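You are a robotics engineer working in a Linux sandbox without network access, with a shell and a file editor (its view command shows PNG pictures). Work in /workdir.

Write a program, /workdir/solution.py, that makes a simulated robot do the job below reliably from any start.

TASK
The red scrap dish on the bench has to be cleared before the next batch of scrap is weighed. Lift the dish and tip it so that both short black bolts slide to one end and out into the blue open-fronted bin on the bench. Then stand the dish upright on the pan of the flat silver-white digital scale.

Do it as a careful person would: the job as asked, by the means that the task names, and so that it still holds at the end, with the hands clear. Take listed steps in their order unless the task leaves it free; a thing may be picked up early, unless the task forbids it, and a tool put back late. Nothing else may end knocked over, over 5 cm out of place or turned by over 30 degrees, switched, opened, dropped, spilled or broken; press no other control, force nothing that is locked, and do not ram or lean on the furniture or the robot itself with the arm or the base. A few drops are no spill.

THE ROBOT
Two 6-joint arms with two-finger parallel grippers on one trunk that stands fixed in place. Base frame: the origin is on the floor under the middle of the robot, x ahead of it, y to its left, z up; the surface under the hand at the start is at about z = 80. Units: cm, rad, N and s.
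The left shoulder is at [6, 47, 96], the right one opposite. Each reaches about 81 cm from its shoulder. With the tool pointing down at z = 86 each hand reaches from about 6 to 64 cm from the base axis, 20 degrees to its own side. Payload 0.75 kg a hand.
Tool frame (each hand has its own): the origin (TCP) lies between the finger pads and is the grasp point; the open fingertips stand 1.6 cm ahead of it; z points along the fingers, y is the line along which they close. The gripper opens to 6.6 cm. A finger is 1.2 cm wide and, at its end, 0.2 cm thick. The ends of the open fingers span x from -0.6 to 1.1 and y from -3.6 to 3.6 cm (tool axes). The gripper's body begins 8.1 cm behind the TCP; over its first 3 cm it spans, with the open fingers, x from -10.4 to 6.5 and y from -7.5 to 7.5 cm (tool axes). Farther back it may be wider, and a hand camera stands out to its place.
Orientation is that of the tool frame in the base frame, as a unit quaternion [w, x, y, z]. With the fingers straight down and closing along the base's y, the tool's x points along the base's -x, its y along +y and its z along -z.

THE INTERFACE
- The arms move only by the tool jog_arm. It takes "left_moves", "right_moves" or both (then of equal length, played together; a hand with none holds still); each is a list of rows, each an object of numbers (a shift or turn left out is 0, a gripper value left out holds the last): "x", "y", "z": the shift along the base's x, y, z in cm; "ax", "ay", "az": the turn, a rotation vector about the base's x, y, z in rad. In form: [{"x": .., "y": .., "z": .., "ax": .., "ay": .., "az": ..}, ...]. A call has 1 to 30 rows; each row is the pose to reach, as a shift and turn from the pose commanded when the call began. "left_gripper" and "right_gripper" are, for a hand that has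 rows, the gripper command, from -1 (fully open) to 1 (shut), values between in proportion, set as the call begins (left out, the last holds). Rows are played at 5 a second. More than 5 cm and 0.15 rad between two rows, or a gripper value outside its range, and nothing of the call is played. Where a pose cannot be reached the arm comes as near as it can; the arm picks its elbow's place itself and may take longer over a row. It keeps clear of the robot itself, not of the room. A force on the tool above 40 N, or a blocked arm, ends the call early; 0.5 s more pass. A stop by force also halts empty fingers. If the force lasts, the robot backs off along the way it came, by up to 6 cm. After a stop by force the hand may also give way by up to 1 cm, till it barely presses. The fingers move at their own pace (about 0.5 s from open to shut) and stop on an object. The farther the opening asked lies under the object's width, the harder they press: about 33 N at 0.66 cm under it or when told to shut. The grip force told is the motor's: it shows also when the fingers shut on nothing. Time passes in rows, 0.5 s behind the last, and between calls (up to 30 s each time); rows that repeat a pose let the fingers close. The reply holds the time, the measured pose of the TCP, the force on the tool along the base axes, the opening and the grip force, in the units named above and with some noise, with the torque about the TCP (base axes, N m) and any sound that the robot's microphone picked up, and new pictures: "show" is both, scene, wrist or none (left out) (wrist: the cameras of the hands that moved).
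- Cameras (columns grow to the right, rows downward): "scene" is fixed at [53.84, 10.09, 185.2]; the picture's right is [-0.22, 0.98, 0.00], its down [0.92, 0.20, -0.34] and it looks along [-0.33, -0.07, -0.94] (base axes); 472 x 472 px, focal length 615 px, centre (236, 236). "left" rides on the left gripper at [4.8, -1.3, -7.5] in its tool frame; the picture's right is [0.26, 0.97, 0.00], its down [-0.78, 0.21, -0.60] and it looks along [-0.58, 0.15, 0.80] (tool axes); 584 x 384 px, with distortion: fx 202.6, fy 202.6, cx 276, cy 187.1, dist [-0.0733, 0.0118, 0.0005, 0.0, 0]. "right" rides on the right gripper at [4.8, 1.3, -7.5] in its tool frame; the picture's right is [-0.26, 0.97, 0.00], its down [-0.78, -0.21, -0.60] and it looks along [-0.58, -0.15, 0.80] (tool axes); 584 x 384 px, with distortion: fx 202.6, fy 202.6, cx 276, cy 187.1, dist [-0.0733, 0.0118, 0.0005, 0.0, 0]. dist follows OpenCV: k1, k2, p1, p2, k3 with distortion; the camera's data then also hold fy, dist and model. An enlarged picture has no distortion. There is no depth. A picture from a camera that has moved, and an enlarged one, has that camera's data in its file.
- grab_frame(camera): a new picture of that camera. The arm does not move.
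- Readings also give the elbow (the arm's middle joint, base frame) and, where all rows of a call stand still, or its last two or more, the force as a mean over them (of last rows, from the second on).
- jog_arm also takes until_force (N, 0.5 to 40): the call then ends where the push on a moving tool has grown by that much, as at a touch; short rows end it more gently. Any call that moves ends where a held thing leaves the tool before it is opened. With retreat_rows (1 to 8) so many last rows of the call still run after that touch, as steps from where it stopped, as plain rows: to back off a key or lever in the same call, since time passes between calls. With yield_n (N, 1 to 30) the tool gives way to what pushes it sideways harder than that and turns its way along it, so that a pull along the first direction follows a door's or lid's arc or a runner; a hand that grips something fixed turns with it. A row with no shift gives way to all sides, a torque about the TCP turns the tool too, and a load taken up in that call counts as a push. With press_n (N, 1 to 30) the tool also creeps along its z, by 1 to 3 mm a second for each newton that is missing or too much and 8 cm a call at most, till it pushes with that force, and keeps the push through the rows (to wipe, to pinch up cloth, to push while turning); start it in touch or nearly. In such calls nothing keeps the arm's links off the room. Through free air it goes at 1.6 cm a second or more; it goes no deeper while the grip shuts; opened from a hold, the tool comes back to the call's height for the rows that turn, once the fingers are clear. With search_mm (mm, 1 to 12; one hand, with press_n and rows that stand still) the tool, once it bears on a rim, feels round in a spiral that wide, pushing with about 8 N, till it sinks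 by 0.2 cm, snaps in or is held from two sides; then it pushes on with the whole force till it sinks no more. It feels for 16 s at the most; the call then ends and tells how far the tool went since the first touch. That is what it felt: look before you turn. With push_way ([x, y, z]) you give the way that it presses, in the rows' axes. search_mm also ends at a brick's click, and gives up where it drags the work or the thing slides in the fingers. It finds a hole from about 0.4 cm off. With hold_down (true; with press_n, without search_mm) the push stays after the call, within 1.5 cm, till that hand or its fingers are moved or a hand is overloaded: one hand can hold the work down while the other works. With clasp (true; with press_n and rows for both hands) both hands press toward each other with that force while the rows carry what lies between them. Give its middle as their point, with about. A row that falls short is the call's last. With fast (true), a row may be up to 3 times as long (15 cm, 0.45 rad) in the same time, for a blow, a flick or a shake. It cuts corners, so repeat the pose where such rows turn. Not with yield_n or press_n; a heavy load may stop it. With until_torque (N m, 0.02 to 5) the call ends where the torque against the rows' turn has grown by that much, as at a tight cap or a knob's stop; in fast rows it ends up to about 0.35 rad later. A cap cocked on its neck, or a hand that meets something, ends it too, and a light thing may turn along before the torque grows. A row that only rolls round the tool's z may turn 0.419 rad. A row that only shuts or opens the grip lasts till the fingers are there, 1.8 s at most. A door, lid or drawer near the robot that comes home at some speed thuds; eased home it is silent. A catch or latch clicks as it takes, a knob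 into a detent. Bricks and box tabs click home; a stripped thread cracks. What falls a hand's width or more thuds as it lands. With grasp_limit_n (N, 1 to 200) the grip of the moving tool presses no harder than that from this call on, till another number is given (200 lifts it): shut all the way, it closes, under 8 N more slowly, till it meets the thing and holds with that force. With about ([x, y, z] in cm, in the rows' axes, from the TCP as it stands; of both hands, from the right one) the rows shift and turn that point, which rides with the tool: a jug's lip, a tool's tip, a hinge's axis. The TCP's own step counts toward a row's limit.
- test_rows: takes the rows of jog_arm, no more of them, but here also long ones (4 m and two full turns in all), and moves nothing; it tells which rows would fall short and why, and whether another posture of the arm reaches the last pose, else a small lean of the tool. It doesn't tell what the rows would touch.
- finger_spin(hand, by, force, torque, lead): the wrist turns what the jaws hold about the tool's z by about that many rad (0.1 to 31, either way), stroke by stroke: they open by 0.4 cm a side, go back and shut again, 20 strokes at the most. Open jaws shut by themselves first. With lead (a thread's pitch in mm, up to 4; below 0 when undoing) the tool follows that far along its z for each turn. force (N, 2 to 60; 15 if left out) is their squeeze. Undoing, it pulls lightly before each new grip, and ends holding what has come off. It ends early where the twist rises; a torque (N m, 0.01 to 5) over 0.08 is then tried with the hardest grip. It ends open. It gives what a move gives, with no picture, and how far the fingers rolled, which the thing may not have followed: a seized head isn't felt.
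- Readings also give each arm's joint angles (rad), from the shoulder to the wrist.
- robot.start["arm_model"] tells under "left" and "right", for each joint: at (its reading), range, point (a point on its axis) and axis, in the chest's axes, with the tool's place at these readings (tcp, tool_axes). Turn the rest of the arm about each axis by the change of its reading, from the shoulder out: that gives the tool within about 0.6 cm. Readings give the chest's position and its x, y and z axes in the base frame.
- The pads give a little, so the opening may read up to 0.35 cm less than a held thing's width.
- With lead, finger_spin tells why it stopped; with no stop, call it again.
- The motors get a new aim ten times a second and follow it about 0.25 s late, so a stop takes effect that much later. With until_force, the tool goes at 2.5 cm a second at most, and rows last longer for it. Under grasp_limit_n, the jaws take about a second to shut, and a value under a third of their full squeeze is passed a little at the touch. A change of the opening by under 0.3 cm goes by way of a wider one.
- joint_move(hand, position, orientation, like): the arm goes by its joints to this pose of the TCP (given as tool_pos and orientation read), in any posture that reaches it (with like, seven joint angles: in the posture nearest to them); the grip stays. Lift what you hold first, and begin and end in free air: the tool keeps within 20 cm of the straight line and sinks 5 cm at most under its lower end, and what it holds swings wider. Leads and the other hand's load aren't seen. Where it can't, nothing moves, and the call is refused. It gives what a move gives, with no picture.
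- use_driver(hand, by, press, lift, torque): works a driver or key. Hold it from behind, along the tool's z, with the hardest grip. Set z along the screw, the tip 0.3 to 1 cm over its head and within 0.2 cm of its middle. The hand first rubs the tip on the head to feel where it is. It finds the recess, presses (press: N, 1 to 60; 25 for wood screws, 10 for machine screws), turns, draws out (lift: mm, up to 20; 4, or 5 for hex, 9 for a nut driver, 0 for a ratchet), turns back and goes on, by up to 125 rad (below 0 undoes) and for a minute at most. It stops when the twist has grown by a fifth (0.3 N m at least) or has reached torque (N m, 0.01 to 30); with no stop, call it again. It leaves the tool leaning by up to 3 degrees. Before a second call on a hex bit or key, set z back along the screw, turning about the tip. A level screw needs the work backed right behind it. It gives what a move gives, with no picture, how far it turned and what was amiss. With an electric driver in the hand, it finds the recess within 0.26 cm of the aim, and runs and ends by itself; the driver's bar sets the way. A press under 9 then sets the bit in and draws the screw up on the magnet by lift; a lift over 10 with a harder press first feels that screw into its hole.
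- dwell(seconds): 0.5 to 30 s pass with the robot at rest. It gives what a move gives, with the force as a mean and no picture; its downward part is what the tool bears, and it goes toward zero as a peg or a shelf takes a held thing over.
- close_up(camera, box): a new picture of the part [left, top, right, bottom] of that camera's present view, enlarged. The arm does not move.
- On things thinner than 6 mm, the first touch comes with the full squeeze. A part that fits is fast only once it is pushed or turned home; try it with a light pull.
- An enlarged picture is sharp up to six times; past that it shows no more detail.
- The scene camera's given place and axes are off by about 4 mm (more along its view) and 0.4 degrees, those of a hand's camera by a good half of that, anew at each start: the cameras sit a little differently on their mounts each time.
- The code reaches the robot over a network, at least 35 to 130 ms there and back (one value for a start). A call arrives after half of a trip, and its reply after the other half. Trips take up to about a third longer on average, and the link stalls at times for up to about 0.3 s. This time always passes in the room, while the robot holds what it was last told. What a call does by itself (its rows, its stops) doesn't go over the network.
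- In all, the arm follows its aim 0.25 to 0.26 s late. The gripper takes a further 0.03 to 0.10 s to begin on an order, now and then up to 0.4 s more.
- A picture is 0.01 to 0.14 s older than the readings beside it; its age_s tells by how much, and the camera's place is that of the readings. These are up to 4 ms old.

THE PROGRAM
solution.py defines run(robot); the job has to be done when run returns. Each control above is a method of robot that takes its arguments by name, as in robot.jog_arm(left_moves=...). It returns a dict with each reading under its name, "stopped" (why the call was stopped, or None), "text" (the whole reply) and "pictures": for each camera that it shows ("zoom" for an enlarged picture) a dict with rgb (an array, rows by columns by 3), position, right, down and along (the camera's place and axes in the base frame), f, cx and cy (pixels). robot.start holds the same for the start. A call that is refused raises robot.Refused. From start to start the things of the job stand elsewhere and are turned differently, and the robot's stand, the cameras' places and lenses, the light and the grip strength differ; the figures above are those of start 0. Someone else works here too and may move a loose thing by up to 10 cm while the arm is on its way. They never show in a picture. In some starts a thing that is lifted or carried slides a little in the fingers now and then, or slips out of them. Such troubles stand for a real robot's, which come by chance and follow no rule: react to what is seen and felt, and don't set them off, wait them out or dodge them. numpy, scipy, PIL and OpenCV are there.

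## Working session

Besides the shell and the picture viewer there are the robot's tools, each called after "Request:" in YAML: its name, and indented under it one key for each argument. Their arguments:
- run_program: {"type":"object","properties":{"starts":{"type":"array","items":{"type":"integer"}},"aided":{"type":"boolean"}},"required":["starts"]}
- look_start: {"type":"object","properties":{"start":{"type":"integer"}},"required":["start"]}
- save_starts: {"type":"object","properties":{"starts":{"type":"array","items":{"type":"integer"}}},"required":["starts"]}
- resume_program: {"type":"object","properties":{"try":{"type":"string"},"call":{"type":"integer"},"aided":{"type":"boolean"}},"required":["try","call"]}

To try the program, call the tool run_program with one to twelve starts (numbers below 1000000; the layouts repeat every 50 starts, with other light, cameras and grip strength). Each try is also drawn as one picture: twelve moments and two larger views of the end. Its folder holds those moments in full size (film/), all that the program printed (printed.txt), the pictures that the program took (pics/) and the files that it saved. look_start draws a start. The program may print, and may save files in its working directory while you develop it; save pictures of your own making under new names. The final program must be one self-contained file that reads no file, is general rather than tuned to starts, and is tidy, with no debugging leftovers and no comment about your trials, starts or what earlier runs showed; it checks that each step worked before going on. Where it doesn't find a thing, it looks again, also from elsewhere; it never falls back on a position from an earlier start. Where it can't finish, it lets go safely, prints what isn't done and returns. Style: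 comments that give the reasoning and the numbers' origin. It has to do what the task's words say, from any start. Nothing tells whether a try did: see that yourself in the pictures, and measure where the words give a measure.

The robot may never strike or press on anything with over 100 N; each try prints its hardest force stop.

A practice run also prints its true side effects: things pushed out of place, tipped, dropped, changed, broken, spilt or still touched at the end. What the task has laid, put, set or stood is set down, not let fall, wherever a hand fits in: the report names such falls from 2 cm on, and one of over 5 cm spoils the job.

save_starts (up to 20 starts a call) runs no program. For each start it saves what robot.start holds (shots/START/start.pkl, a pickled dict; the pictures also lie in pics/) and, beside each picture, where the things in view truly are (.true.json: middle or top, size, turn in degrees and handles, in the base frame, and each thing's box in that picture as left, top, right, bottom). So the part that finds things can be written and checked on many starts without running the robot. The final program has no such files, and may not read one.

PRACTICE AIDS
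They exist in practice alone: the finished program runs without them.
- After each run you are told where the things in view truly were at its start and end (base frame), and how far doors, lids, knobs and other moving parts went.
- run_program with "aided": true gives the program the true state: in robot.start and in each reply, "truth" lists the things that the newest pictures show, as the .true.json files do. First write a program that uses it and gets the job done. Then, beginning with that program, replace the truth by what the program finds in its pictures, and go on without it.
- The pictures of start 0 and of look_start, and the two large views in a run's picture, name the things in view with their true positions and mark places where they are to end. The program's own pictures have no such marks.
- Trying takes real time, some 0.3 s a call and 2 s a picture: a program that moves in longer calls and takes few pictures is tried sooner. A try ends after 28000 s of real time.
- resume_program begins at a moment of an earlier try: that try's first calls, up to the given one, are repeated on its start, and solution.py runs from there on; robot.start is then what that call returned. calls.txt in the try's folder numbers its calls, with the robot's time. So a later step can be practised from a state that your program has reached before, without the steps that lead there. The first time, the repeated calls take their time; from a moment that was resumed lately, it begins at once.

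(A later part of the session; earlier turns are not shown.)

```bash
cd /workdir && cat src/e_job.py
```

```text
# ---------------------------------------------------------------- the job

GOOD_FIT = 0.6       # share of an outline that must fit; the right thing gives 0.75 to 1
FAIR_FIT = 0.5       # seen from just above, a wall of the dish shows too little red to fit
GOOD_SCALE = 0.7
FIRM_HOLD = 0.9      # the fingertips' least depth below the rim; a fresh pinch has 1.8 cm
FETCHES = 5          # tries at picking spilled bolts up
ROUNDS = 15          # the plain case takes three


def has_moved(T, before):
    """More than the fits differ from picture to picture, with part of the thing covered."""
    distance, angle = apart(T, before)
    return distance > 1.5 or angle > 10 * DEG


def levelled(T, z=BENCH):
    return level(*T[:2, 3], z, yaw_of(T))


class Job:
    def __init__(self, robot):
        self.robot = robot
        self.arms = [Arm(robot, side) for side in ("left", "right")]
        self.world = World()
        self.bolts = []    # places of the bolts that lie in the dish
        self.binned = 0    # how many bolts have been seen in the bin
        self.shifts = 0    # how often the dish has been moved to get a better hold
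        self.tips = 0      # how often the dish has been tipped all the way
        self.fetches = 0   # how often a hand has gone for a spilled bolt
        self.set_down = False    # whether the dish stands where a hand left it, and did not fall
        self.weighed = False
        self.first_scene = None

    # ---- looking

    def scene(self):
        picture = self.robot.grab_frame(camera="scene")["pictures"]["scene"]
        view = View("scene", picture, [part for arm in self.arms for part in arm.parts()])
        self.first_scene = self.first_scene or view
        return view

    def hand_view(self, arm):
        picture = self.robot.grab_frame(camera=arm.side)["pictures"][arm.side]
        return HandView(arm.side, picture, arm.parts()[:4])

    def close_up(self, view, T, radius):
        point = T[:3, 3]
        reach = min(radius * view.K[0, 0] / view.distance(point), view.size.min() / 2 - 1)
        middle = np.clip(view.pixels(point), reach, view.size - 1 - reach)
        reply = self.robot.close_up(camera=view.camera,
                                    box=[int(v) for v in np.r_[middle - reach, middle + reach]])
        return type(view)(view.camera, reply["pictures"]["zoom"], view.robot_parts)

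    def nearest_arms(self, place):
        return sorted(self.arms, key=lambda arm: norm(arm.shoulder[:2] - place[:2]))

    def views(self, places):
        """The scene camera's view and then, as long as more are wanted, the hands' views down
        on these places."""
        yield self.scene()
        for place in places:
            self.clear_hands()
            arm = self.nearest_arms(place)[0]
            arm.follow(free_path(self.world, arm, arm.aim, lookout(self.world, arm, place)),
                       opening=FULL_OPENING)
            yield self.hand_view(arm)

    def find_scale(self, view):
        finder = ScaleFinder(view)
        T, score = (None, 0.0) if self.world.scale is None else finder.refine(self.world.scale)
        if score < GOOD_SCALE:
            T, score = finder.search()
        return T if score >= GOOD_SCALE else None

    def survey(self):
        """Find the dish with the bolts in it, the bin and the scale."""
        world, dish, bin_pose, scale = self.world, None, None, None
        places = [np.array([36, y, BENCH]) for y in (5, -25, 25, -5)]    # along the bench's front
        for view in self.views(places):
            if dish is None:
                T, share = find_standing(view, RED_DISH)
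                if share >= GOOD_FIT:
                    dish, dish_view = T, view
                    self.bolts = bolts_in_dish(self.close_up(view, T, 9), T)
            if bin_pose is None:
                T, share = find_standing(view, BLUE_BIN)
                if share >= GOOD_FIT:
                    world.bin = bin_pose = levelled(T)
            if scale is None:
                scale = self.find_scale(view.past(dish))
            # Glare may hide the scale's fine edge, which then still shows in enlarged pictures.
            for place in places:
                if scale is None and view.camera == "scene":
                    scale = self.find_scale(self.close_up(view, pose(place), 22).past(dish))
            missing = [name for name, T in (("dish", dish), ("bin", bin_pose), ("scale", scale))
                       if T is None]
            if not missing:
                break
        else:
            raise Setback(f"the {' and the '.join(missing)} could not be found")
        world.scale, world.dish = scale, levelled(dish)
        if world.back == np.inf:
            world.back = apply(scale, ring(8.5, 11, SCALE_CORNER, 0))[:, 0].max()
        if ground_gap(dish[:3, 3], scale, SCALE_SIZE) < 0:
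            top = raised(dish, SCALE_SIZE[2])
            world.dish = levelled(track(dish_view, RED_DISH, top, dish_view.standing)[0],
                                  BENCH + SCALE_SIZE[2])
        # The pan is 14 cm across and the dish's foot 11 cm from corner to corner.
        self.weighed = self.set_down and norm(apply(inv(scale), world.dish[:3, 3]) - PAN) < 1.5
        self.clear_hands()
        self.note_strays(self.scene().past(world.dish))

    def count_binned(self):
        """The bin's near wall may hide a bolt from the scene camera; then a hand looks in."""
        places = []    # in the bin's frame
        for view in self.views([self.world.bin[:3, 3]]):
            T, share = track(view, BLUE_BIN, self.world.bin, view.standing)
            if share >= GOOD_FIT:
                found = bolts_in_bin(self.close_up(view, T, 12), T)
                seen = [apply(inv(T), place) for place in found]
                places = seen + [old for old in places if all(norm(old - new) > 3 for new in seen)]
            if len(places) + len(self.world.strays) >= BOLTS:
                break
        self.binned = len(places)
        self.clear_hands()

    def dish_from_hand(self, arm, guess, spread=HAND_EYE):
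        """The dish as the hand's camera sees it. The error of the hand's read pose is in this
        result too, so the two cancel when the hand is sent by it."""
        dish, share = track(self.hand_view(arm), RED_DISH, guess, spread)
        if share < FAIR_FIT:
            raise Setback("the dish is not where it was")
        return dish

    def measure_hold(self, arm):
        """See how the dish sits in the fingers, as it may have slid; gives the hand's view."""
        view = self.hand_view(arm)
        for swivel in (0, 0.5, -0.5, 1.0, -1.0) if arm.holding else ():
            guess = arm.tool @ pose(0, turn(Y * swivel)) @ inv(arm.grasp)
            dish, share = track(view, RED_DISH, guess, PINCHED)
            if share >= GOOD_FIT:
                arm.grasp = inv(dish) @ arm.tool
                return view
        raise Setback("the dish is not in the fingers")

    def true_offset(self, view, arm, point, otherwise=np.zeros(3)):
        """How far a point of the held dish truly lies from its reading, unless the arm hides it.

        The bin and the scale were found by the scene camera too, so its own error cancels.
        """
        seen, share = track(self.close_up(view, arm.dish, 11), RED_DISH, arm.dish, IN_AIR)
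        offset = apply(seen, point) - apply(arm.dish, point)
        return offset if share >= GOOD_FIT and norm(offset) < 4 else otherwise

    def bin_moved(self, view):
        """What the arm leaves of the bin may fit many poses, or none. So unless the bin can be
        followed from where it stood, only blue in a new place tells of a move."""
        T, share = track(view, BLUE_BIN, self.world.bin, view.standing)
        if share < GOOD_FIT:
            T, share = find_standing(view, BLUE_BIN, other_than=self.world.bin)
        moved = share >= GOOD_FIT and has_moved(T, self.world.bin)
        if moved:
            self.world.bin = levelled(T)
        return moved

    def scale_moved(self, view):
        T = self.find_scale(view)
        moved = T is not None and has_moved(T, self.world.scale)
        if moved:
            self.world.scale = T
        return moved

    def note_strays(self, view):
        """Bolts that lie on the bench or on the scale; one that is now covered is kept in mind."""
        world = self.world
        seen = bolts_on_bench(view, np.r_[world.dish[:2, 3], BENCH + BOLT_RADIUS], self.first_scene)
        seen = [bolt + Z * SCALE_SIZE[2] * (ground_gap(bolt, world.scale, SCALE_SIZE) < 0)
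                for bolt in seen
                if bolt[0] > world.back - STRIP and ground_gap(bolt, world.bin, BIN_SIZE) > 0]
        world.strays = (*seen, *(old for old in world.strays
                                 if not view.clear(view.pixels([old]))[0]))

    def steady_scene(self, dish):
        """A scene view if it shows the bin and the scale where they were, else None."""
        view = self.scene()
        moved = [self.bin_moved(view.past(dish)), self.scale_moved(view.past(dish))]
        self.note_strays(view.past(dish))
        return None if any(moved) else view

    # ---- handling the dish

    def take(self, arm, grasp):
        """Go down over the wall by the hand's camera, pinch it and lift the dish."""
        world = self.world
        stage = raised(world.dish @ grasp, STAGE)
        arm.follow(free_path(world, arm, arm.aim, stage), opening=WALL_OPENING)
        dish = from_afar = self.dish_from_hand(arm, world.dish)
        for attempt in range(7):
            if apart(dish, world.dish)[0] > 3.5:
                raise Setback("the dish has been moved")
            hover = dish @ raised(grasp, HOVER)
            off = apply(inv(dish), arm.tool[:3, 3]) - apply(inv(dish), hover[:3, 3])
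            # Friction may keep the last millimetres from coming, so the demand eases a little.
            if (norm(off[:2]) < 0.32 + 0.03 * attempt and off[2] < 0.6
                    and apart(arm.tool, hover)[1] < 3 * DEG):
                break
            # The first step stops 1.5 cm short, since going up again would turn the friction.
            arm.nudge(raised(hover, 1.5) if attempt == 0 else hover, pace=1.5)
            dish = self.dish_from_hand(arm, from_afar, KNOWN_TILT)
        else:
            raise Setback("the hand could not be lined up with the dish")
        if not self.steady_scene(dish):
            raise Setback("the bin or the scale has been moved")
        seat = raised(arm.tool, -HOVER - off[2])
        for _ in range(3):
            if arm.tool[2, 3] - seat[2, 3] > 0.2:
                arm.nudge(seat, pace=0.7)
        seen = inv(self.dish_from_hand(arm, from_afar, KNOWN_TILT)) @ arm.tool
        if abs(seen[1, 3] - grasp[1, 3]) > 0.9 or apart(seen, grasp)[0] > 1.5:
            raise Setback("the fingers are not astride the wall")
        arm.grip(0)
        if not arm.holding:
            raise Setback("the fingers missed the wall")
        arm.grasp, arm.trail = grasp, [raised(arm.aim, CARRY_MARGIN + 0.6)]
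        self.set_down = False
        arm.follow(arm.trail, pace=1.0)
        self.measure_hold(arm)

    def lower(self, arm):
        """Go down until something bears the dish; then let go."""
        arm.touch_down(arm.grasp[2, 3])
        if arm.dish[2, 3] > BENCH + 5:    # between the heights of the pan and of the bin's rim
            raise Setback("the dish has met something on its way down")
        self.set_down = True
        arm.grip(WALL_OPENING)
        arm.grasp = None

    def stand(self, arm, spots, suits=None):
        """Stand the held dish on the first of the places in `spots(world)` that will do."""
        world = self.world
        self.steady_scene(arm.dish)    # once the dish hangs over its place, it hides that place
        for _ in range(3):
            plan = plan_set_down(world, arm, arm.grasp, arm.dish, spots(world), suits)
            if plan is None:
                raise Setback("no place for the dish is within reach")
            hover = raised(plan[0], CARRY_MARGIN)
            arm.carry(plan[1])
            self.measure_hold(arm)
            view = self.steady_scene(arm.dish)
            if view:
                # One move puts it over the spot and levels it, should it have slid on the way.
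                hover[:2, 3] -= self.true_offset(view, arm, Z * 1.5)[:2]
                hover[2, 3] = max(arm.dish[2, 3], hover[2, 3] - 1)
                arm.nudge(hover @ eased(arm.grasp), pace=1.0)
                if self.steady_scene(arm.dish):
                    self.lower(arm)
                    return
        raise Setback("the things round the place for the dish keep being moved")

    def put_away(self, arm):
        """Stand the held dish on the bench; if no plan is found, where it was taken from."""
        # After a setback the dish may bear on something, and things may stand elsewhere.
        with suppress(Setback):
            arm.follow([raised(arm.aim, 3)], pace=1.0)
            self.measure_hold(arm)
        self.steady_scene(arm.dish)
        if plan_set_down(self.world, arm, arm.grasp, arm.dish, bench_spots(self.world)):
            self.stand(arm, bench_spots)
        else:
            self.put_back(arm)

    def put_back(self, arm):
        arm.retrace(arm.trail)
        self.lower(arm)

    def tip(self, arm, dishes):
        """Tip the dish through these poses and back. Before each stage the aim is set right;
        a moved bin or a slide that spoils the plan ends the tipping early."""
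        way, offset, lip = [arm.aim], np.zeros(3), lip_of(arm.grasp)
        # Each tipping that has left a bolt behind adds 10 degrees to the next.
        stages = sorted({0, SAFE_TIP, ON_END, FULL_TIP, FULL_TIP + min(10 * self.tips, EXTRA_TIP)})
        try:
            for begin, end in zip(stages, stages[1:]):
                if begin <= SAFE_TIP:    # beyond it the dish is too dark for the hand's camera
                    self.measure_hold(arm)
                    if DISH_SIZE[2] - apply(arm.grasp, Z * FINGERTIP)[2] < FIRM_HOLD:
                        raise Setback("the dish has slid too far to be tipped")
                view = self.scene()
                path = [T @ arm.grasp for T in dishes[begin // TIP_STEP:end // TIP_STEP + 1]]
                if (self.bin_moved(view.past(arm.dish)) or arm.leeway(path) < 0.02
                        or self.world.hand_gap(path) < MARGIN - 0.3):
                    return
                offset = self.true_offset(view, arm, lip, offset)
                if begin == 0:
                    way += path
                    arm.follow(path, pace=2.0, turn_pace=0.08)
                else:
                    miss = apply(arm.dish, lip) + offset - apply(arm.aim @ inv(arm.grasp), lip)
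                    way += [pose(-miss * (1, 1, 0)) @ T for T in path]
                    # Slowly, so that the bolts drop from the lip and are not flung.
                    arm.follow(way[-len(path):], pace=1.0, turn_pace=0.04)
            self.robot.dwell(seconds=1.0)
        finally:
            self.tips += tilt_of(arm.dish) > (ON_END + FULL_TIP) / 2 * DEG
            arm.retrace(way)

    def clear_hands(self):
        """Stand down what a hand still holds, and bring both hands to rest."""
        for arm in self.arms:
            if arm.grasp is not None and arm.holding:
                self.put_away(arm)
            self.withdraw(arm)

    def withdraw(self, arm):
        arm.grasp = None
        if apart(arm.aim, arm.rest)[0] > 1:
            if arm.opening < WALL_OPENING - 0.3:
                arm.grip(WALL_OPENING)
            if arm.tool[2, 3] < BENCH + STAGE + 2:
                arm.follow([raised(arm.aim, STAGE)], pace=1.5)
            arm.follow(free_path(self.world, arm, arm.aim, arm.rest))

    # ---- the steps

    def choose(self, grasp_for, goal, dish, holds=can_hold):
        """An arm that can take the dish from this pose to the goal, with its pinch; or None."""
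        bolts = apply(dish @ inv(self.world.dish), np.reshape(self.bolts, (-1, 3)))
        for arm in self.nearest_arms(goal[:3, 3]):
            grasp = grasp_for(self.world, arm, dish, bolts, holds)
            if grasp is not None:
                return arm, grasp
        return None

    def suiting(self, grasp_for, goal):
        """A test of whether a dish stood at some spot could be taken on to the goal."""
        known = {}

        def suits(spot):
            key = spot.tobytes()
            if key not in known:
                known[key] = self.choose(grasp_for, goal, spot, can_surely_hold) is not None
            return known[key]

        return suits

    def shift(self, grasp_for, goal):
        """Move the dish to a place that suits the next step; gives False if there is none."""
        world, suits = self.world, self.suiting(grasp_for, goal)
        for arm in self.nearest_arms(world.dish[:3, 3]):
            for _, grasp in grasps(world, arm, world.dish, self.bolts)[:2]:
                if plan_set_down(world, arm, grasp, world.dish, bench_spots(world), suits):
                    self.take(arm, grasp)
                    self.shifts += 1
                    self.stand(arm, bench_spots, suits)
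                    return True
        return False

    def take_for(self, grasp_for, goal):
        """Take the dish for a step and give the arm; or give None if it had to be moved first."""
        choice = self.choose(grasp_for, goal, self.world.dish)
        if choice:
            self.take(*choice)
            return choice[0]
        if not self.shift(grasp_for, goal):
            raise Setback("neither arm can go on with the dish from where it stands")
        return None

    def empty_dish(self):
        world = self.world
        fair = self.choose(grasp_for_fair_pouring, world.bin, world.dish)
        if not fair and self.shifts < 2 and self.shift(grasp_for_low_pouring, world.bin):
            return
        arm = self.take_for(grasp_for_fair_pouring if fair else grasp_for_pouring, world.bin)
        if arm is None:
            return
        for _ in range(3):
            self.bin_moved(self.scene().past(arm.dish))
            plan = plan_pour(world, arm, arm.grasp, arm.dish)
            if plan is None:
                raise Setback("the bin cannot be reached with this hold")
            arm.carry(plan.way_there)
            self.tip(arm, plan.tipping)
            if not bolts_in_dish(self.measure_hold(arm), arm.dish) and self.tips:
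                self.bolts = []
                self.stand(arm, bench_spots, self.suiting(grasp_for_weighing, world.scale))
                return
        raise Setback("the bolts have not come out")

    def pick_bolt(self, arm, pick):
        """Go down over a spilled bolt by the hand's camera and grip it."""
        arm.follow(free_path(self.world, arm, arm.aim, raised(pick, STAGE)), opening=BOLT_OPENING)
        for height in (HOVER + 1.5, HOVER):
            place = apply(pick, Z * BOLT_SEAT)
            seen = [bolt for bolt in bolts_on_bench(self.hand_view(arm), place)
                    if norm(bolt - place) < 3]
            if not seen:
                raise Setback("the spilled bolt is not where it was")
            pick = pose(min(seen, key=lambda bolt: norm(bolt - place)) - place) @ pick
            arm.nudge(raised(pick, height), pace=1.5)
        arm.touch_down(FINGERTIP)
        arm.grip(0)
        if arm.opening < 0.4:    # its shank is 0.8 cm thick
            raise Setback("the fingers missed the spilled bolt")

    def lay_bolt(self, arm, lay):
        """Lay the held bolt into the dish; if that has gone, on the bench where it stood."""
        world = self.world
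        arm.follow([raised(arm.aim, STAGE)], pace=1.5)
        arm.follow(free_path(world, arm, arm.aim, raised(lay, STAGE)))
        with suppress(Setback):
            dish = self.dish_from_hand(arm, world.dish)
            arm.nudge(raised(pose(dish[:3, 3] - world.dish[:3, 3]) @ lay, HOVER + 1), pace=1.5)
        arm.touch_down(FINGERTIP)
        arm.grip(arm.opening + 1)

    def fetch_stray(self):
        """Bring a spilled bolt back into the dish; gives False if none is within reach."""
        world = self.world
        for bolt in world.strays:
            # Not beside the tare button, which the open fingers could press.
            if norm(bolt - apply(world.scale, BUTTON)) > 5:
                for arm in self.nearest_arms(bolt):
                    plan = plan_fetch(world, arm, bolt)
                    if plan:
                        self.fetches += 1
                        self.pick_bolt(arm, plan[0])
                        self.lay_bolt(arm, plan[1])
                        self.tips = 0
                        return True
        return False

    def weigh_dish(self):
        arm = self.take_for(grasp_for_weighing, self.world.scale)
        if arm is not None:
            self.stand(arm, lambda world: pan_spots(world, arm, arm.grasp, arm.dish))

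    def round(self):
        """Look, and do the next thing that is undone; gives True if nothing more can be done."""
        self.clear_hands()
        self.survey()
        # A shaded corner of the bin may pass for a bolt, so a spilled one calls for a new count.
        if not self.bolts and (self.binned < BOLTS or self.world.strays):
            self.count_binned()
        missing = len(self.bolts) + self.binned < BOLTS
        # Two bolts side by side may pass for one, so the dish is tipped before any is sought.
        if missing and (self.fetches or not self.bolts) and self.fetches < FETCHES:
            if self.fetch_stray():
                return False
        # A bolt that shows in no place may lie hidden behind the dish's wall.
        if self.bolts or (self.binned < BOLTS and self.tips < 2):
            self.empty_dish()
        elif not self.weighed:
            self.weigh_dish()
        else:
            return True
        return False

    def give_up(self):
        """Stand the dish down in the best way that works, and withdraw the hands."""
        for arm in self.arms:
            for let_go in (self.put_away, self.put_back, self.lower):
                if arm.grasp is not None and arm.holding:
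                    with suppress(Setback, self.robot.Refused):
                        let_go(arm)
            with suppress(Setback, self.robot.Refused):
                self.withdraw(arm)

    def undone(self):
        faults = []
        if self.binned < BOLTS:
            faults.append(f"only {self.binned} of the {BOLTS} bolts were seen in the bin")
        if not self.weighed:
            faults.append("the dish does not stand on the scale")
        return faults


def run(robot):
    job = Job(robot)
    for _ in range(ROUNDS):
        try:
            if job.round():
                break
        except (Setback, robot.Refused) as setback:
            print(f"Setback: {setback}.")
    else:
        job.give_up()
    if job.undone():
        print(f"Not done: {'; '.join(job.undone())}.")
    else:
        print("Done: both bolts are in the bin and the dish stands on the scale.")
```

```bash
cd /workdir && cat src/d_plan.py; cat build.sh; cat dev/lg.sh
```

```text
# ---------------------------------------------------------------- planning

MARGIN = 1.3          # least gap to anything: the readings are off by about 1 cm
SIDE_MARGIN = 3.0     # the same, plus up to 1.7 cm that friction bends a long move
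CARRY_MARGIN = 3.7    # the same, plus 0.7 cm for the sag of the held dish
EDGE_MARGIN = 5.5     # the same, plus a slide in the fingers: the dish must not catch on an edge
PINCH_HEIGHT = 2.6    # of the TCP in the dish: the fingertips stay 0.5 cm off its floor
HOVER = 3.3           # over the grasp: the fingertips are then 1.2 cm above the rim
STAGE = 8.0           # over the grasp: the hand's camera has the whole dish in view
TIP_STEP = 5          # degrees between the poses of the tipping
SAFE_TIP = 70         # degrees; the end wall still holds the bolts safely
ON_END = 90           # the end wall is level
FULL_TIP = 125        # steel slides off it at 110 to 114, and the reading may be 8 too high
EXTRA_TIP = 20        # at most so much more for a bolt that lingers
STRIP = 23.0          # depth of the free strip along the bench's front edge
BOLT_SEAT = 0.9       # ahead of the TCP: a bolt's middle when the fingertips touch the bench
LIP_RISES = (0.3, 1.0, 2.0, 3.5, 5.0, 7.0)    # over the least height, to keep the hand off the bin


def hand_points():
    """Points along all edges of the hand, and how much of the margin each may use up."""
    points, allowance = [], []
    for index, part in enumerate(hand_parts(WALL_OPENING)):
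        pairs = np.array([(a, b) for i, a in enumerate(part) for b in part[:i]])
        shares = np.linspace(0, 1, 7)[:, None, None]
        dense = (pairs[:, 0] * shares + pairs[:, 1] * (1 - shares)).reshape(-1, 3)
        dense = np.vstack([part, dense[np.unique(np.round(dense / 2), axis=0,
                                                 return_index=True)[1]]])
        points.append(dense)
        # The fingertips are guided by the hand's camera, so they may come 1 cm nearer.
        allowance.append(np.full(len(dense), 1.0 if index in (0, 2) else 0.0))
    return np.vstack(points), np.concatenate(allowance)


HAND_POINTS, HAND_ALLOWANCE = hand_points()
DISH_POINTS = np.vstack([ring(5, 4, 1.1, 0), corners((-2.5, 0, 2.5), (-4, 0, 4), (0,)),
                         corners((-5, 5), (0,), (0,))])


def swept(path, points):
    path = np.asarray(path)
    return points @ path[:, :3, :3].transpose(0, 2, 1) + path[:, None, :3, 3]


@dataclass
class World:
    """What was last seen. `back` is the x at which the working strip of the bench ends."""
    dish: np.ndarray = None
    bin: np.ndarray = None
    scale: np.ndarray = None
    back: float = np.inf
    strays: tuple = ()    # places of spilled bolts

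    def blocks(self, points):
        """For each thing in the way, the points' level distance from it and the z of its top."""
        x, y = points[..., 0], points[..., 1]
        things = [(ground_gap(points, T, size), BENCH + size[2])
                  for T, size in ((self.bin, BIN_SIZE), (self.scale, SCALE_SIZE)) if T is not None]
        return things + [(x - 22, 84),                                   # the robot's stand
                         (np.hypot(x - 6, np.abs(y) - 47) - 11, 101),    # the arms' bases
                         (self.back + 4 - x, 88),      # behind the strip stand low fixtures
                         (self.back + 11 - x, 130)]    # and then tall tools

    def gaps(self, points):
        z = points[..., 2]
        return np.min([z - BENCH] + [corner_gap(gap, z - top) for gap, top in self.blocks(points)],
                      axis=0)

    def hand_gap(self, path):
        return (self.gaps(swept(path, HAND_POINTS)) + HAND_ALLOWANCE).min()

    def lift_needed(self, points):
        """How far each row of points must rise to pass safely over all that is not tall."""
        safe = [np.where(gap < SIDE_MARGIN, top + EDGE_MARGIN, BENCH + CARRY_MARGIN)
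                for gap, top in self.blocks(points) if top < BENCH + 10]
        return (np.max(safe, axis=0) - points[..., 2]).max(-1)


def pinch(end, side, along, lean):
    """The tool's pose in the dish's frame for a pinch on a long wall.

    The fingers lean toward the pouring end (`end` is its sign on the dish's x), with the
    camera on that side. The lean is taken off the angle that the wrist must turn through
    to tip the dish, and it lengthens the reach.
    """
    z = X * end * np.sin(lean) - Z * np.cos(lean)
    x = X * end * np.cos(lean) + Z * np.sin(lean)
    return pose((end * along, side * (DISH_SIZE[1] - DISH_WALL) / 2, PINCH_HEIGHT),
                np.c_[x, np.cross(z, x), z])


def eased(grasp):
    """The grasp to stand the dish down with. If it has swung so far in the fingers that the
    hand's back would touch the bench, it goes down aslant and swings back as it lands."""
    grasp = grasp @ pose(0, turn(Y * min(42 * DEG - np.arcsin(grasp[2, 0]), 0)))
    # However deep the pinch looks, the dish's floor keeps the fingertips off the bench.
    return raised(grasp, max(PINCH_HEIGHT - grasp[2, 3], 0))


def lip_of(grasp):
    """The middle of the rim at the pouring end, which is on the camera's side of the hand."""
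    return np.array([np.sign(grasp[0, 0]) * DISH_SIZE[0] / 2, 0, DISH_SIZE[2]])


def can_hold(world, arm, dish, grasp):
    """Whether the arm can go straight down to this grasp and up again."""
    path = [raised(dish @ grasp, height) for height in (STAGE, HOVER, 0)]
    return arm.leeway(path) > 0.1 and world.hand_gap(path) > MARGIN


def can_surely_hold(world, arm, spot, grasp):
    """The same for a dish that is yet to be stood there, up to 0.7 cm and 5 degrees off."""
    return all(can_hold(world, arm, spot @ level(x, y, 0, yaw * DEG), grasp)
               for x, y, yaw in corners((-0.5, 0.5), (-0.5, 0.5), (-5, 5)))


def grasps(world, arm, dish, bolts=(), holds=can_hold, leans=(30, 20, 10, 0)):
    """The pinches that the arm can take, with their costs, best first."""
    bolts = apply(inv(dish), np.reshape(bolts, (-1, 3)))
    found = []
    for end, side, along, lean in product((1, -1), (1, -1), (-1.5, 0.0, 1.5), leans):
        if lean > 30:
            along = max(along, -0.8)    # else the inner finger's back would meet the end wall
        grasp = pinch(end, side, along, lean * DEG)
        if holds(world, arm, dish, grasp):
            # The inner fingertip needs a patch of 3.2 x 2.2 cm along the wall, free of bolts.
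            finger = apply(grasp, Z * FINGERTIP / 2)
            crowding = max((min(2.5 - abs(x - finger[0]), 3.1 - abs(y - finger[1]))
                            for x, y, _ in bolts), default=0.0)
            ease = min(arm.leeway([dish @ grasp]), 0.3)
            found.append((3 * max(crowding, 0) + 0.3 * along + 0.05 * abs(lean - 30) - 2 * ease,
                          grasp))
    return sorted(found, key=lambda entry: entry[0])


def carry_path(world, arm, grasp, start, end, spare=0):
    """Tool poses that take the level dish from pose to pose as low as is safe, or None."""
    turning = wrap(yaw_of(end) - yaw_of(start))
    turns = [turning] + ([turning - np.sign(turning) * 2 * np.pi] if abs(turning) > 1 else [])
    shares = np.linspace(0, 1, 25)
    body = np.vstack([DISH_POINTS, apply(grasp, HAND_POINTS)])
    # The turn may come late or early, and the way may bow toward the arm's shoulder:
    # either keeps the wrist within reach while it swings round the dish.
    for bow, whole_turn, (begin, finish) in product((0, 6, 12), turns,
                                                    ((0, 1), (0.4, 1), (0, 0.6))):
        places = start[:2, 3] + np.outer(shares, end[:2, 3] - start[:2, 3])
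        inward = arm.shoulder[:2] - places
        places += bow * np.sin(np.pi * shares)[:, None] * inward / norm(inward, axis=1)[:, None]
        yaws = yaw_of(start) + whole_turn * np.clip((shares - begin) / (finish - begin), 0, 1)
        across = [level(*place, BENCH, yaw) for place, yaw in zip(places, yaws)]
        if arm.leeway([raised(T, 8) @ grasp for T in across[2:]]) < -0.2:
            continue
        lifts = world.lift_needed(swept(across, body))
        lifts[[0, -1]] = np.maximum(lifts[[0, -1]], (start[2, 3] - BENCH, end[2, 3] - BENCH))
        # Ramps of 1 in 1.5 lead up to and down from each high place.
        lifts = (lifts - norm(places - places[:, None], axis=-1) / 1.5).max(-1)
        across = [raised(T, lift) for T, lift in zip(across, lifts)] + [end]
        path = [T @ grasp for T in across]
        # A dish that has slid in the fingers may leave the arm tight at the very beginning.
        if (arm.leeway(path) > -0.1 + 0.17 * spare and arm.leeway(path[2:]) > 0.06 + 0.07 * spare
                and min(world.hand_gap(path[2:]),
                        world.gaps(swept(across[2:], DISH_POINTS)).min()) > MARGIN):
            return path
    return None


def tipping(world, grasp, heading, lip_height):
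    """Dish poses, TIP_STEP apart, that tip it about its lip, which stays over one spot."""
    lip = lip_of(grasp)
    # The bolts should land 1.5 cm behind the bin's middle, away from the low front; they
    # leave the lip with a little speed and come down about 1 cm beyond it.
    spot = apply(world.bin, Y * 1.5) - turn(Z * heading) @ X
    angles = np.arange(0, FULL_TIP + EXTRA_TIP + 1, TIP_STEP) * DEG
    # Until the dish is on end its bottom edge hangs under the lip, and the arm lags.
    heights = lip_height + np.maximum(np.cos(angles), 0) * (lip[2] + CARRY_MARGIN - MARGIN)
    return [pose((*spot[:2], height) - axes @ lip, axes) for height, axes in zip(
        heights, turn(Z * heading) @ spin(Y, angles) @ turn(Z * np.pi * (lip[0] < 0)))]


@dataclass
class Pour:
    cost: float
    way_there: list    # tool poses
    tipping: list      # dish poses


def plan_pour(world, arm, grasp, start, rises=LIP_RISES, spare=0):
    """The heading that lets the lip stay lowest with room for the wrist, or None.

    `spare` (0 or 1) asks for enough room that a pinch a little off its plan will do too.
    """
    options = []
    for heading in np.arange(0, 360, 10) * DEG:
        for rise in rises:
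            dishes = tipping(world, grasp, heading, BENCH + BIN_SIZE[2] + MARGIN + rise)
            path = [T @ grasp for T in dishes[:FULL_TIP // TIP_STEP + 1]]
            leeway = arm.leeway(path)
            if leeway < -0.3:
                break
            gap = world.hand_gap(path[::-5]) if leeway > 0.06 + 0.07 * spare else 0.0
            if gap > MARGIN + 0.3 + 0.4 * spare:
                options.append((rise - 0.7 * min(gap, 4) - 6 * min(leeway, 0.3), dishes))
                if gap > 4:
                    break
    for cost, dishes in sorted(options, key=lambda entry: entry[0])[:25]:
        way_there = carry_path(world, arm, grasp, start, dishes[0], spare)
        if way_there:
            return Pour(cost, way_there, dishes)
    return None


def grasp_for_pouring(world, arm, dish, bolts, holds, leans=(40, 30, 20, 10, 0), rises=LIP_RISES):
    """The pinch that suits both the bolts' places and the pour, or None."""
    tried, options = [], []
    for cost, grasp in grasps(world, arm, dish, bolts, holds, leans):
        # The two best for each wall and end are enough to choose from.
        kind = (grasp[0, 0] > 0, grasp[1, 3] > 0)
        if tried.count(kind) < 2:
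            tried.append(kind)
            pour = plan_pour(world, arm, grasp, dish, rises, spare=1)
            if pour:
                options.append((cost + pour.cost, grasp))
    return min(options, key=lambda entry: entry[0])[1] if options else None


# A bolt that falls far might bounce over the bin's low front. A lip up to 5 cm over the walls
# will do; else it is worth moving the dish to where it can be held for a lip 3.3 cm over them.
grasp_for_fair_pouring = partial(grasp_for_pouring, rises=LIP_RISES[:4])
grasp_for_low_pouring = partial(grasp_for_pouring, leans=(40, 30), rises=LIP_RISES[:3])


def plan_set_down(world, arm, grasp, start, spots, suits=None):
    """The first spot that suits and on which the arm can stand the dish, and the way; or None."""
    for spot in spots:
        if can_hold(world, arm, spot, eased(grasp)):
            path = carry_path(world, arm, grasp, start, raised(spot, CARRY_MARGIN))
            if path and (suits is None or suits(spot)):
                return spot, path
    return None


def pan_spots(world, arm, grasp, start):
    """The middle of the pan with the dish turned this way or that, the easiest first."""
    spots = [level(*apply(world.scale, PAN), yaw_of(world.scale) + yaw * DEG)
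             for yaw in range(0, 360, 30)]
    return sorted(spots, key=lambda T: apart(T, start)[1] - 10 * min(arm.leeway([T @ grasp]), 0.3))


def grasp_for_weighing(world, arm, dish, bolts, holds):
    """A pinch with which the arm can take the dish to the pan, or None."""
    for _, grasp in grasps(world, arm, dish, bolts, holds):
        if plan_set_down(world, arm, grasp, dish, pan_spots(world, arm, grasp, dish)):
            return grasp
    return None


def bench_spots(world):
    """Free places for the dish between the two arms, the most open and central first."""
    found = []
    for behind, y, yaw in product((12, 14, 10, 16), range(-14, 15, 2), range(0, 360, 30)):
        spot = level(world.back - behind, y, BENCH, yaw * DEG)    # all lie within the STRIP
        points = apply(spot, DISH_POINTS)
        gap = min(ground_gap(points, world.bin, BIN_SIZE).min(),
                  ground_gap(points, world.scale, SCALE_SIZE).min(),
                  *(ground_gap(bolt, spot, DISH_SIZE) - BOLT_RADIUS for bolt in world.strays))
        if gap > 2.5:
            found.append((0.15 * abs(y) + 0.1 * abs(behind - 13) + 0.02 * abs(yaw % 180 - 90)
                          - 0.5 * min(gap, 7), spot))
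    return [spot for _, spot in sorted(found, key=lambda entry: entry[0])]


def plan_fetch(world, arm, bolt):
    """Tool poses that pick a bolt up and that lay it in the middle of the dish, or None."""
    def astride(T, lean):
        return T @ pose(0, turn(Y * (180 - lean) * DEG)) @ pose(-Z * BOLT_SEAT)

    def room(T):
        # The hand's points are those of the narrower opening, so they are shifted both ways.
        wider = [raised(T, 0.5) @ pose(Y * side * (BOLT_OPENING - WALL_OPENING) / 2)
                 for side in (-1, 1)]
        return min(world.hand_gap(wider), MARGIN + 10 * (arm.leeway([T, raised(T, STAGE)]) - 0.1))

    def room_by_dish(T):
        tips = apply(T, corners((-1.5, 1.5), np.linspace(-3.8, 3.8, 5), (0,)))    # at its rim
        return min(room(T), MARGIN + ground_gap(tips, world.dish, DISH_SIZE).min())

    for lean in (0, 15, 30):    # the same for both, so that the bolt is laid as it lay
        pick = max((astride(level(*bolt, yaw * DEG), lean) for yaw in range(0, 360, 15)),
                   key=room_by_dish)
        lay = max((astride(world.dish @ level(0, 0, DISH_WALL + BOLT_RADIUS, yaw), lean)
                   for yaw in (0, np.pi)), key=room)
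        if min(room_by_dish(pick), room(lay)) > MARGIN:
            return pick, lay
    return None


def free_path(world, arm, start, end):
    """A way for the empty hand that keeps above both of its ends and clear of everything."""
    def gap(path):
        dip = min(T[2, 3] for T in path) - min(start[2, 3], end[2, 3])
        return min(world.hand_gap(path), 5 + dip) if arm.leeway(path) > 0 else 0.0

    ways = []
    for height in (0, 6, 12):
        first, last = (raised(T, height if T[2, 3] < 105 else 0) for T in (start, end))
        ways.append([first] + arm.swing(first, last) + [end])
    return max(ways, key=lambda path: min(gap(path), 4))


def lookout(world, arm, place):
    """The easiest tool pose in which the hand's camera looks down on a place from 29 cm."""
    # Leaning by 10 degrees puts the place between the fingertips and the picture's top.
    lean = pose((3.4, 0, 21), turn(Y * 190 * DEG))
    poses = [level(*place[:2], BENCH, yaw * DEG) @ lean for yaw in range(0, 360, 20)]
    return max(poses, key=lambda T: min(arm.leeway([T]), world.hand_gap([T]) / 10, 0.3)
               - 0.05 * apart(T, arm.rest)[1])
#!/bin/bash
cd /workdir
cat src/a_base.py src/b_vision.py src/c_arm.py src/d_plan.py src/e_job.py > solution.py
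[ "$1" = dev ] && cat dev/hook.py >> solution.py
[ -n "$2" ] && cat dev/$2.py >> solution.py
python3 -c "import ast;ast.parse(open('solution.py').read())" && wc -l solution.py
#!/bin/bash
# lg.sh RUN [from] [to] : compact log
sed -n "${2:-1},${3:-999}p" /workdir/runs/$1/log.txt | sed -E 's/grab_frame //; s/close_up scene.*/zoom/; s/; the commanded pose.*//; s/ 0\.[0-9]s$//' | awk '{ if (match($0,/bin\[[^]]*\]y[-0-9]*t[0-9]* scale\[[^]]*\]y[-0-9]*t[0-9]*/)) { s=substr($0,RSTART,RLENGTH); if (s==last) $0=substr($0,1,RSTART-1) substr($0,RSTART+RLENGTH); last=s } ; if (match($0,/ b\[.*\]$/)) { s=substr($0,RSTART,RLENGTH); if (s==lb) $0=substr($0,1,RSTART-1); lb=s }; print }' | sed -E 's/, /,/g; s/^ +/ /' | cut -c1-${W:-170}
```

```bash
cd /workdir && cat dev/hook.py && ./build.sh dev
```

```text
# ======== dev hook
import time as _time, pickle as _pickle
_run = run
_LOG = []
def _say(*a):
    _LOG.append(' '.join(str(x) for x in a))
def _r(v, n=1): return np.round(np.asarray(v, float), n).tolist()
class _Spy:
    def __init__(self, robot):
        self._robot = robot; self.start = robot.start; self.Refused = robot.Refused; self.n = 0; self.last = {}; self.note(robot.start)
    def note(self, r):
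        for t in r.get('truth', []) or []:
            if t['name'] in ('scrap dish', 'reject bin', 'digital scale'):
                self.last[t['name']] = t
        self.bolts = [t for t in r.get('truth', []) or [] if t['name'] == 'short reject bolt'] or getattr(self, 'bolts', [])
    def __getattr__(self, name):
        f = getattr(self._robot, name)
        def call(**k):
            r = f(**k); self.n += 1; self.note(r)
            if name == 'jog_arm':
                s = 'left' if 'left_moves' in k else 'right'
                _say('   ', self.n, s[0], len(k[s + '_moves']), 't', r.get('clock'), r[s + '_tool_pos'], 'F', r[s + '_contact_force'], 'q', _r(np.array(r[s + '_joint angles'])[4:], 2), 'w', r[s + '_gripper_width'], r[s + '_gripper_force'], r['stopped'] or '', [l for l in r['text'].split('\n') if 'heard' in l] or '')
            elif name in ('grab_frame', 'close_up'):
                _say('   ', self.n, name, k.get('camera'), self.state())
            return r
        return call
    def state(self):
        return ' '.join(f"{n.split()[1]}{_r(t['centre'])}y{t['yaw']:.0f}t{t['tilt']:.0f}" for n, t in self.last.items()) + ' b' + str([_r(b['centre']) for b in self.bolts])
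def _wrap(owner, name, show):
    f = owner[name] if isinstance(owner, dict) else getattr(owner, name)
    def g(*a, **k):
        t0 = _time.process_time()
        if show is None: _say('>', name, *[x.side for x in a if isinstance(x, Arm)])
        r = f(*a, **k)
        if show: _say('  =', name, show(r, a), '%.1fs' % (_time.process_time() - t0))
        return r
    if isinstance(owner, dict): owner[name] = g
    else: setattr(owner, name, g)
def _P(T): return None if T is None else f"{_r(T[:3, 3])}y{np.degrees(yaw_of(T)):.0f}t{np.degrees(tilt_of(T)):.0f}"
def _G(G): return None if G is None else f"{_r(G[:3, 3])} lean {np.degrees(np.arctan2(G[0, 2], -G[2, 2])):.0f} roll {np.degrees(np.arcsin(G[1, 2])):.0f} twist {np.degrees(np.arcsin(G[1, 0])):.0f}"
for _n in ('round', 'take', 'tip', 'lower', 'stand', 'count_binned', 'put_back', 'give_up', 'pick_bolt', 'lay_bolt', 'fetch_stray'):
    if hasattr(Job, _n): _wrap(Job, _n, None)
_wrap(globals(), 'track', lambda r, a: f"{('dish', 0, 'bin')[a[1].channel]} {_P(r[0])} {r[1]:.2f}")
_wrap(globals(), 'find_standing', lambda r, a: f"{('dish', 0, 'bin')[a[1].channel]} {_P(r[0])} {r[1]:.2f}")
_wrap(globals(), 'bolts_in_dish', lambda r, a: _r(r))
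_wrap(globals(), 'bolts_in_bin', lambda r, a: _r(r))
_wrap(Job, 'take', lambda r, a: _G(a[2]))
_wrap(ScaleFinder, 'search', lambda r, a: f"{_P(r[0])} {r[1]:.2f}")
_wrap(Job, 'note_strays', lambda r, a: _r(a[0].world.strays))
_wrap(globals(), 'plan_fetch', lambda r, a: r and (_r(r[0][:3, 3]), _r(r[0][:3, 2], 2), _r(r[1][:3, 3])))
_wrap(globals(), 'bolts_on_bench', lambda r, a: _r(r) if len(a) == 2 else '')
_wrap(Job, 'scale_moved', lambda r, a: r)
_wrap(Job, 'bin_moved', lambda r, a: r)
_wrap(Job, 'true_offset', lambda r, a: f"{_r(r)} seen in bin {_r(apply(inv(a[0].world.bin), apply(a[2].dish, a[3]) + r))}")
_wrap(Job, 'find_scale', lambda r, a: _P(r))
_wrap(Job, 'measure_hold', lambda r, a: _G(a[1].grasp))
_OFF = []
_to = Job.true_offset
def _to2(self, view, arm, point, *a):
    cu = self.robot._robot.close_up; got = []
    real = self.close_up
    def spy(*x):
        v = real(*x); got.append(v); return v
    self.close_up = spy
    try: r = _to(self, view, arm, point, *a)
    finally: del self.close_up
    v = got[0]
    _OFF.append(dict(rgb=v.rgb.astype(np.float16), T=v.T, K=v.K, parts=v.robot_parts, dish=arm.dish, point=point, bin=self.world.bin, scale=self.world.scale, truth=dict(self.robot.last)))
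    return r
Job.true_offset = _to2
_Si = Setback.__init__
def _init(self, *a): _say('!!!', *a); _Si(self, *a)
Setback.__init__ = _init
_JOGS = []
_jog = Arm.jog
def _jog2(self, poses, *a, **k):
    q = lambda: np.delete(self.reading[self.side + '_joint angles'], 2)
    q0, aim0 = q(), self.aim
    _jog(self, poses, *a, **k)
    if self.grasp is not None and tilt_of(self.dish) > 1.0 and 'truth' in self.robot.start:
        self.robot.note(self.robot._robot.grab_frame(camera='scene')); L = self.robot.last
        if 'reject bin' in L:
            B = level(*L['reject bin']['centre'][:2], 80, L['reject bin']['yaw'] * DEG); e = np.sign(self.grasp[0, 0])
            lip = np.array(L['scrap dish']['centre']) + self.dish[:3, :3] @ (5 * e, 0, 1.5)
            w = apply(inv(B), lip); rd = apply(inv(B), apply(self.dish, (5 * e, 0, 3))); am = apply(inv(B), apply(self.aim @ inv(self.grasp), (5 * e, 0, 3)))
            _say('LIP tilt', round(np.degrees(tilt_of(self.dish))), L['scrap dish']['tilt'], 'true', _r(w), 'read', _r(rd), 'aim', _r(am), 'axis', _r(B[:3, :3].T @ self.dish[:3, 1], 2), 'bolts', [_r(apply(inv(B), b['centre'])) for b in self.robot.bolts])
    _JOGS.append(dict(side=self.side, q0=q0, q1=q(), cmd=self.inverse([aim0] + list(poses))[0], tool=self.tool, aim=self.aim, qt=self.inverse([self.tool])[0][0], F=self.reading[self.side + '_contact_force']))
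Arm.jog = _jog2
def run(robot):
    spy = _Spy(robot)
    try: _run(spy)
    finally:
        _say('END', spy.state())
        _pickle.dump(_OFF, open('off.pkl', 'wb'))
        _pickle.dump(_JOGS, open('jogs.pkl', 'wb'))
        open('log.txt', 'w').write('\n'.join(_LOG) + '\n')
1632 solution.py
```

Request:
run_program:
  starts: [550]
  aided: true

```text
start 550: the program ran to its end; ended at 205 s after 169 calls; force stops 0; side effects: none; picture: runs/063_start550/film.png
truly, at the start (base frame, cm): scrap dish middle [35.0, 5.0, 81.5], turned -90.0 degrees; reject bin middle [33.1, 24.4, 83.7], turned -103.0 degrees; short reject bolt middle [35.0, 6.5, 81.6], turned -90.0 degrees; short reject bolt middle [35.0, 3.5, 81.6], turned -90.0 degrees; digital scale pan top [37.8, -17.0, 81.8], turned -90.0 degrees; digital scale middle [36.0, -17.0, 80.9], turned -90.0 degrees; digital scale tare button middle [27.4, -22.5, 81.9], slid to -0.0 (shut 0.0, open 0.2); flange bolt middle [54.5, 20.5, 82.6], turned -90.0 degrees; flange bolt middle [54.5, 16.0, 82.6], turned -67.0 degrees; direction switch middle [61.4, 44.0, 107.5], slid to 0.0 (shut 0.0, open 1.2); flange bolt middle [54.5, 11.5, 82.6], turned -44.0 degrees; left nest clamp middle [60.5, -6.9, 88.2], turned to 0.0 degrees (shut 0.0, open 100.0); flange bolt middle [58.0, 20.5, 82.6], turned -21.0 degrees; battery pack middle [62.0, 47.0, 111.9], turned -90.0 degrees; alignment pin middle [54.5, 0.0, 82.7], turned -70.0 degrees; flange bolt middle [58.0, 16.0, 82.6], turned 2.0 degrees
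truly, at the end (base frame, cm): scrap dish middle [37.9, -16.6, 83.3], turned 98.0 degrees; reject bin middle [33.1, 24.4, 83.7], turned -103.0 degrees; short reject bolt middle [36.0, 28.2, 81.7], turned -137.0 degrees; short reject bolt middle [38.6, 26.1, 81.4], turned 160.0 degrees; digital scale pan top [37.8, -17.0, 81.8], turned -90.0 degrees; digital scale tare button middle [27.4, -22.5, 81.9], slid to -0.0 (shut 0.0, open 0.2); digital scale middle [36.0, -17.0, 80.9], turned -90.0 degrees
truly, parts that move: digital scale tare button slides from 0 (shut) to 2 (open) mm: -0 at the start, -0 to -0 on the way, -0 at the end; direction switch slides from 0 (shut) to 12 (open) mm: 0 at the start, 0 to 0 on the way, 0 at the end; left nest clamp turns from 0 (shut) to 100 (open) degrees: 0 at the start, 0 to 0 on the way, 0 at the end; test bolt turns from 0 (shut) to 790 (open) degrees: 0 at the start, 0 to 0 on the way, 0 at the end; right bench drawer slides from 0 (shut) to 330 (open) mm: 0 at the start, 0 to 0 on the way, 0 at the end
Setback: the dish has slid too far to be tipped.
Setback: the left hand did not get where it was sent.
Setback: the left hand did not get where it was sent.
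Setback: the left hand did not get where it was sent.
Setback: the left hand did not get where it was sent.
Setback: the left hand did not get where it was sent.
Setback: the left hand did not get where it was sent.
Setback: the left hand did not get where it was sent.
Setback: the dish is not where it was.
Done: both bolts are in the bin and the dish stands on the scale.
```

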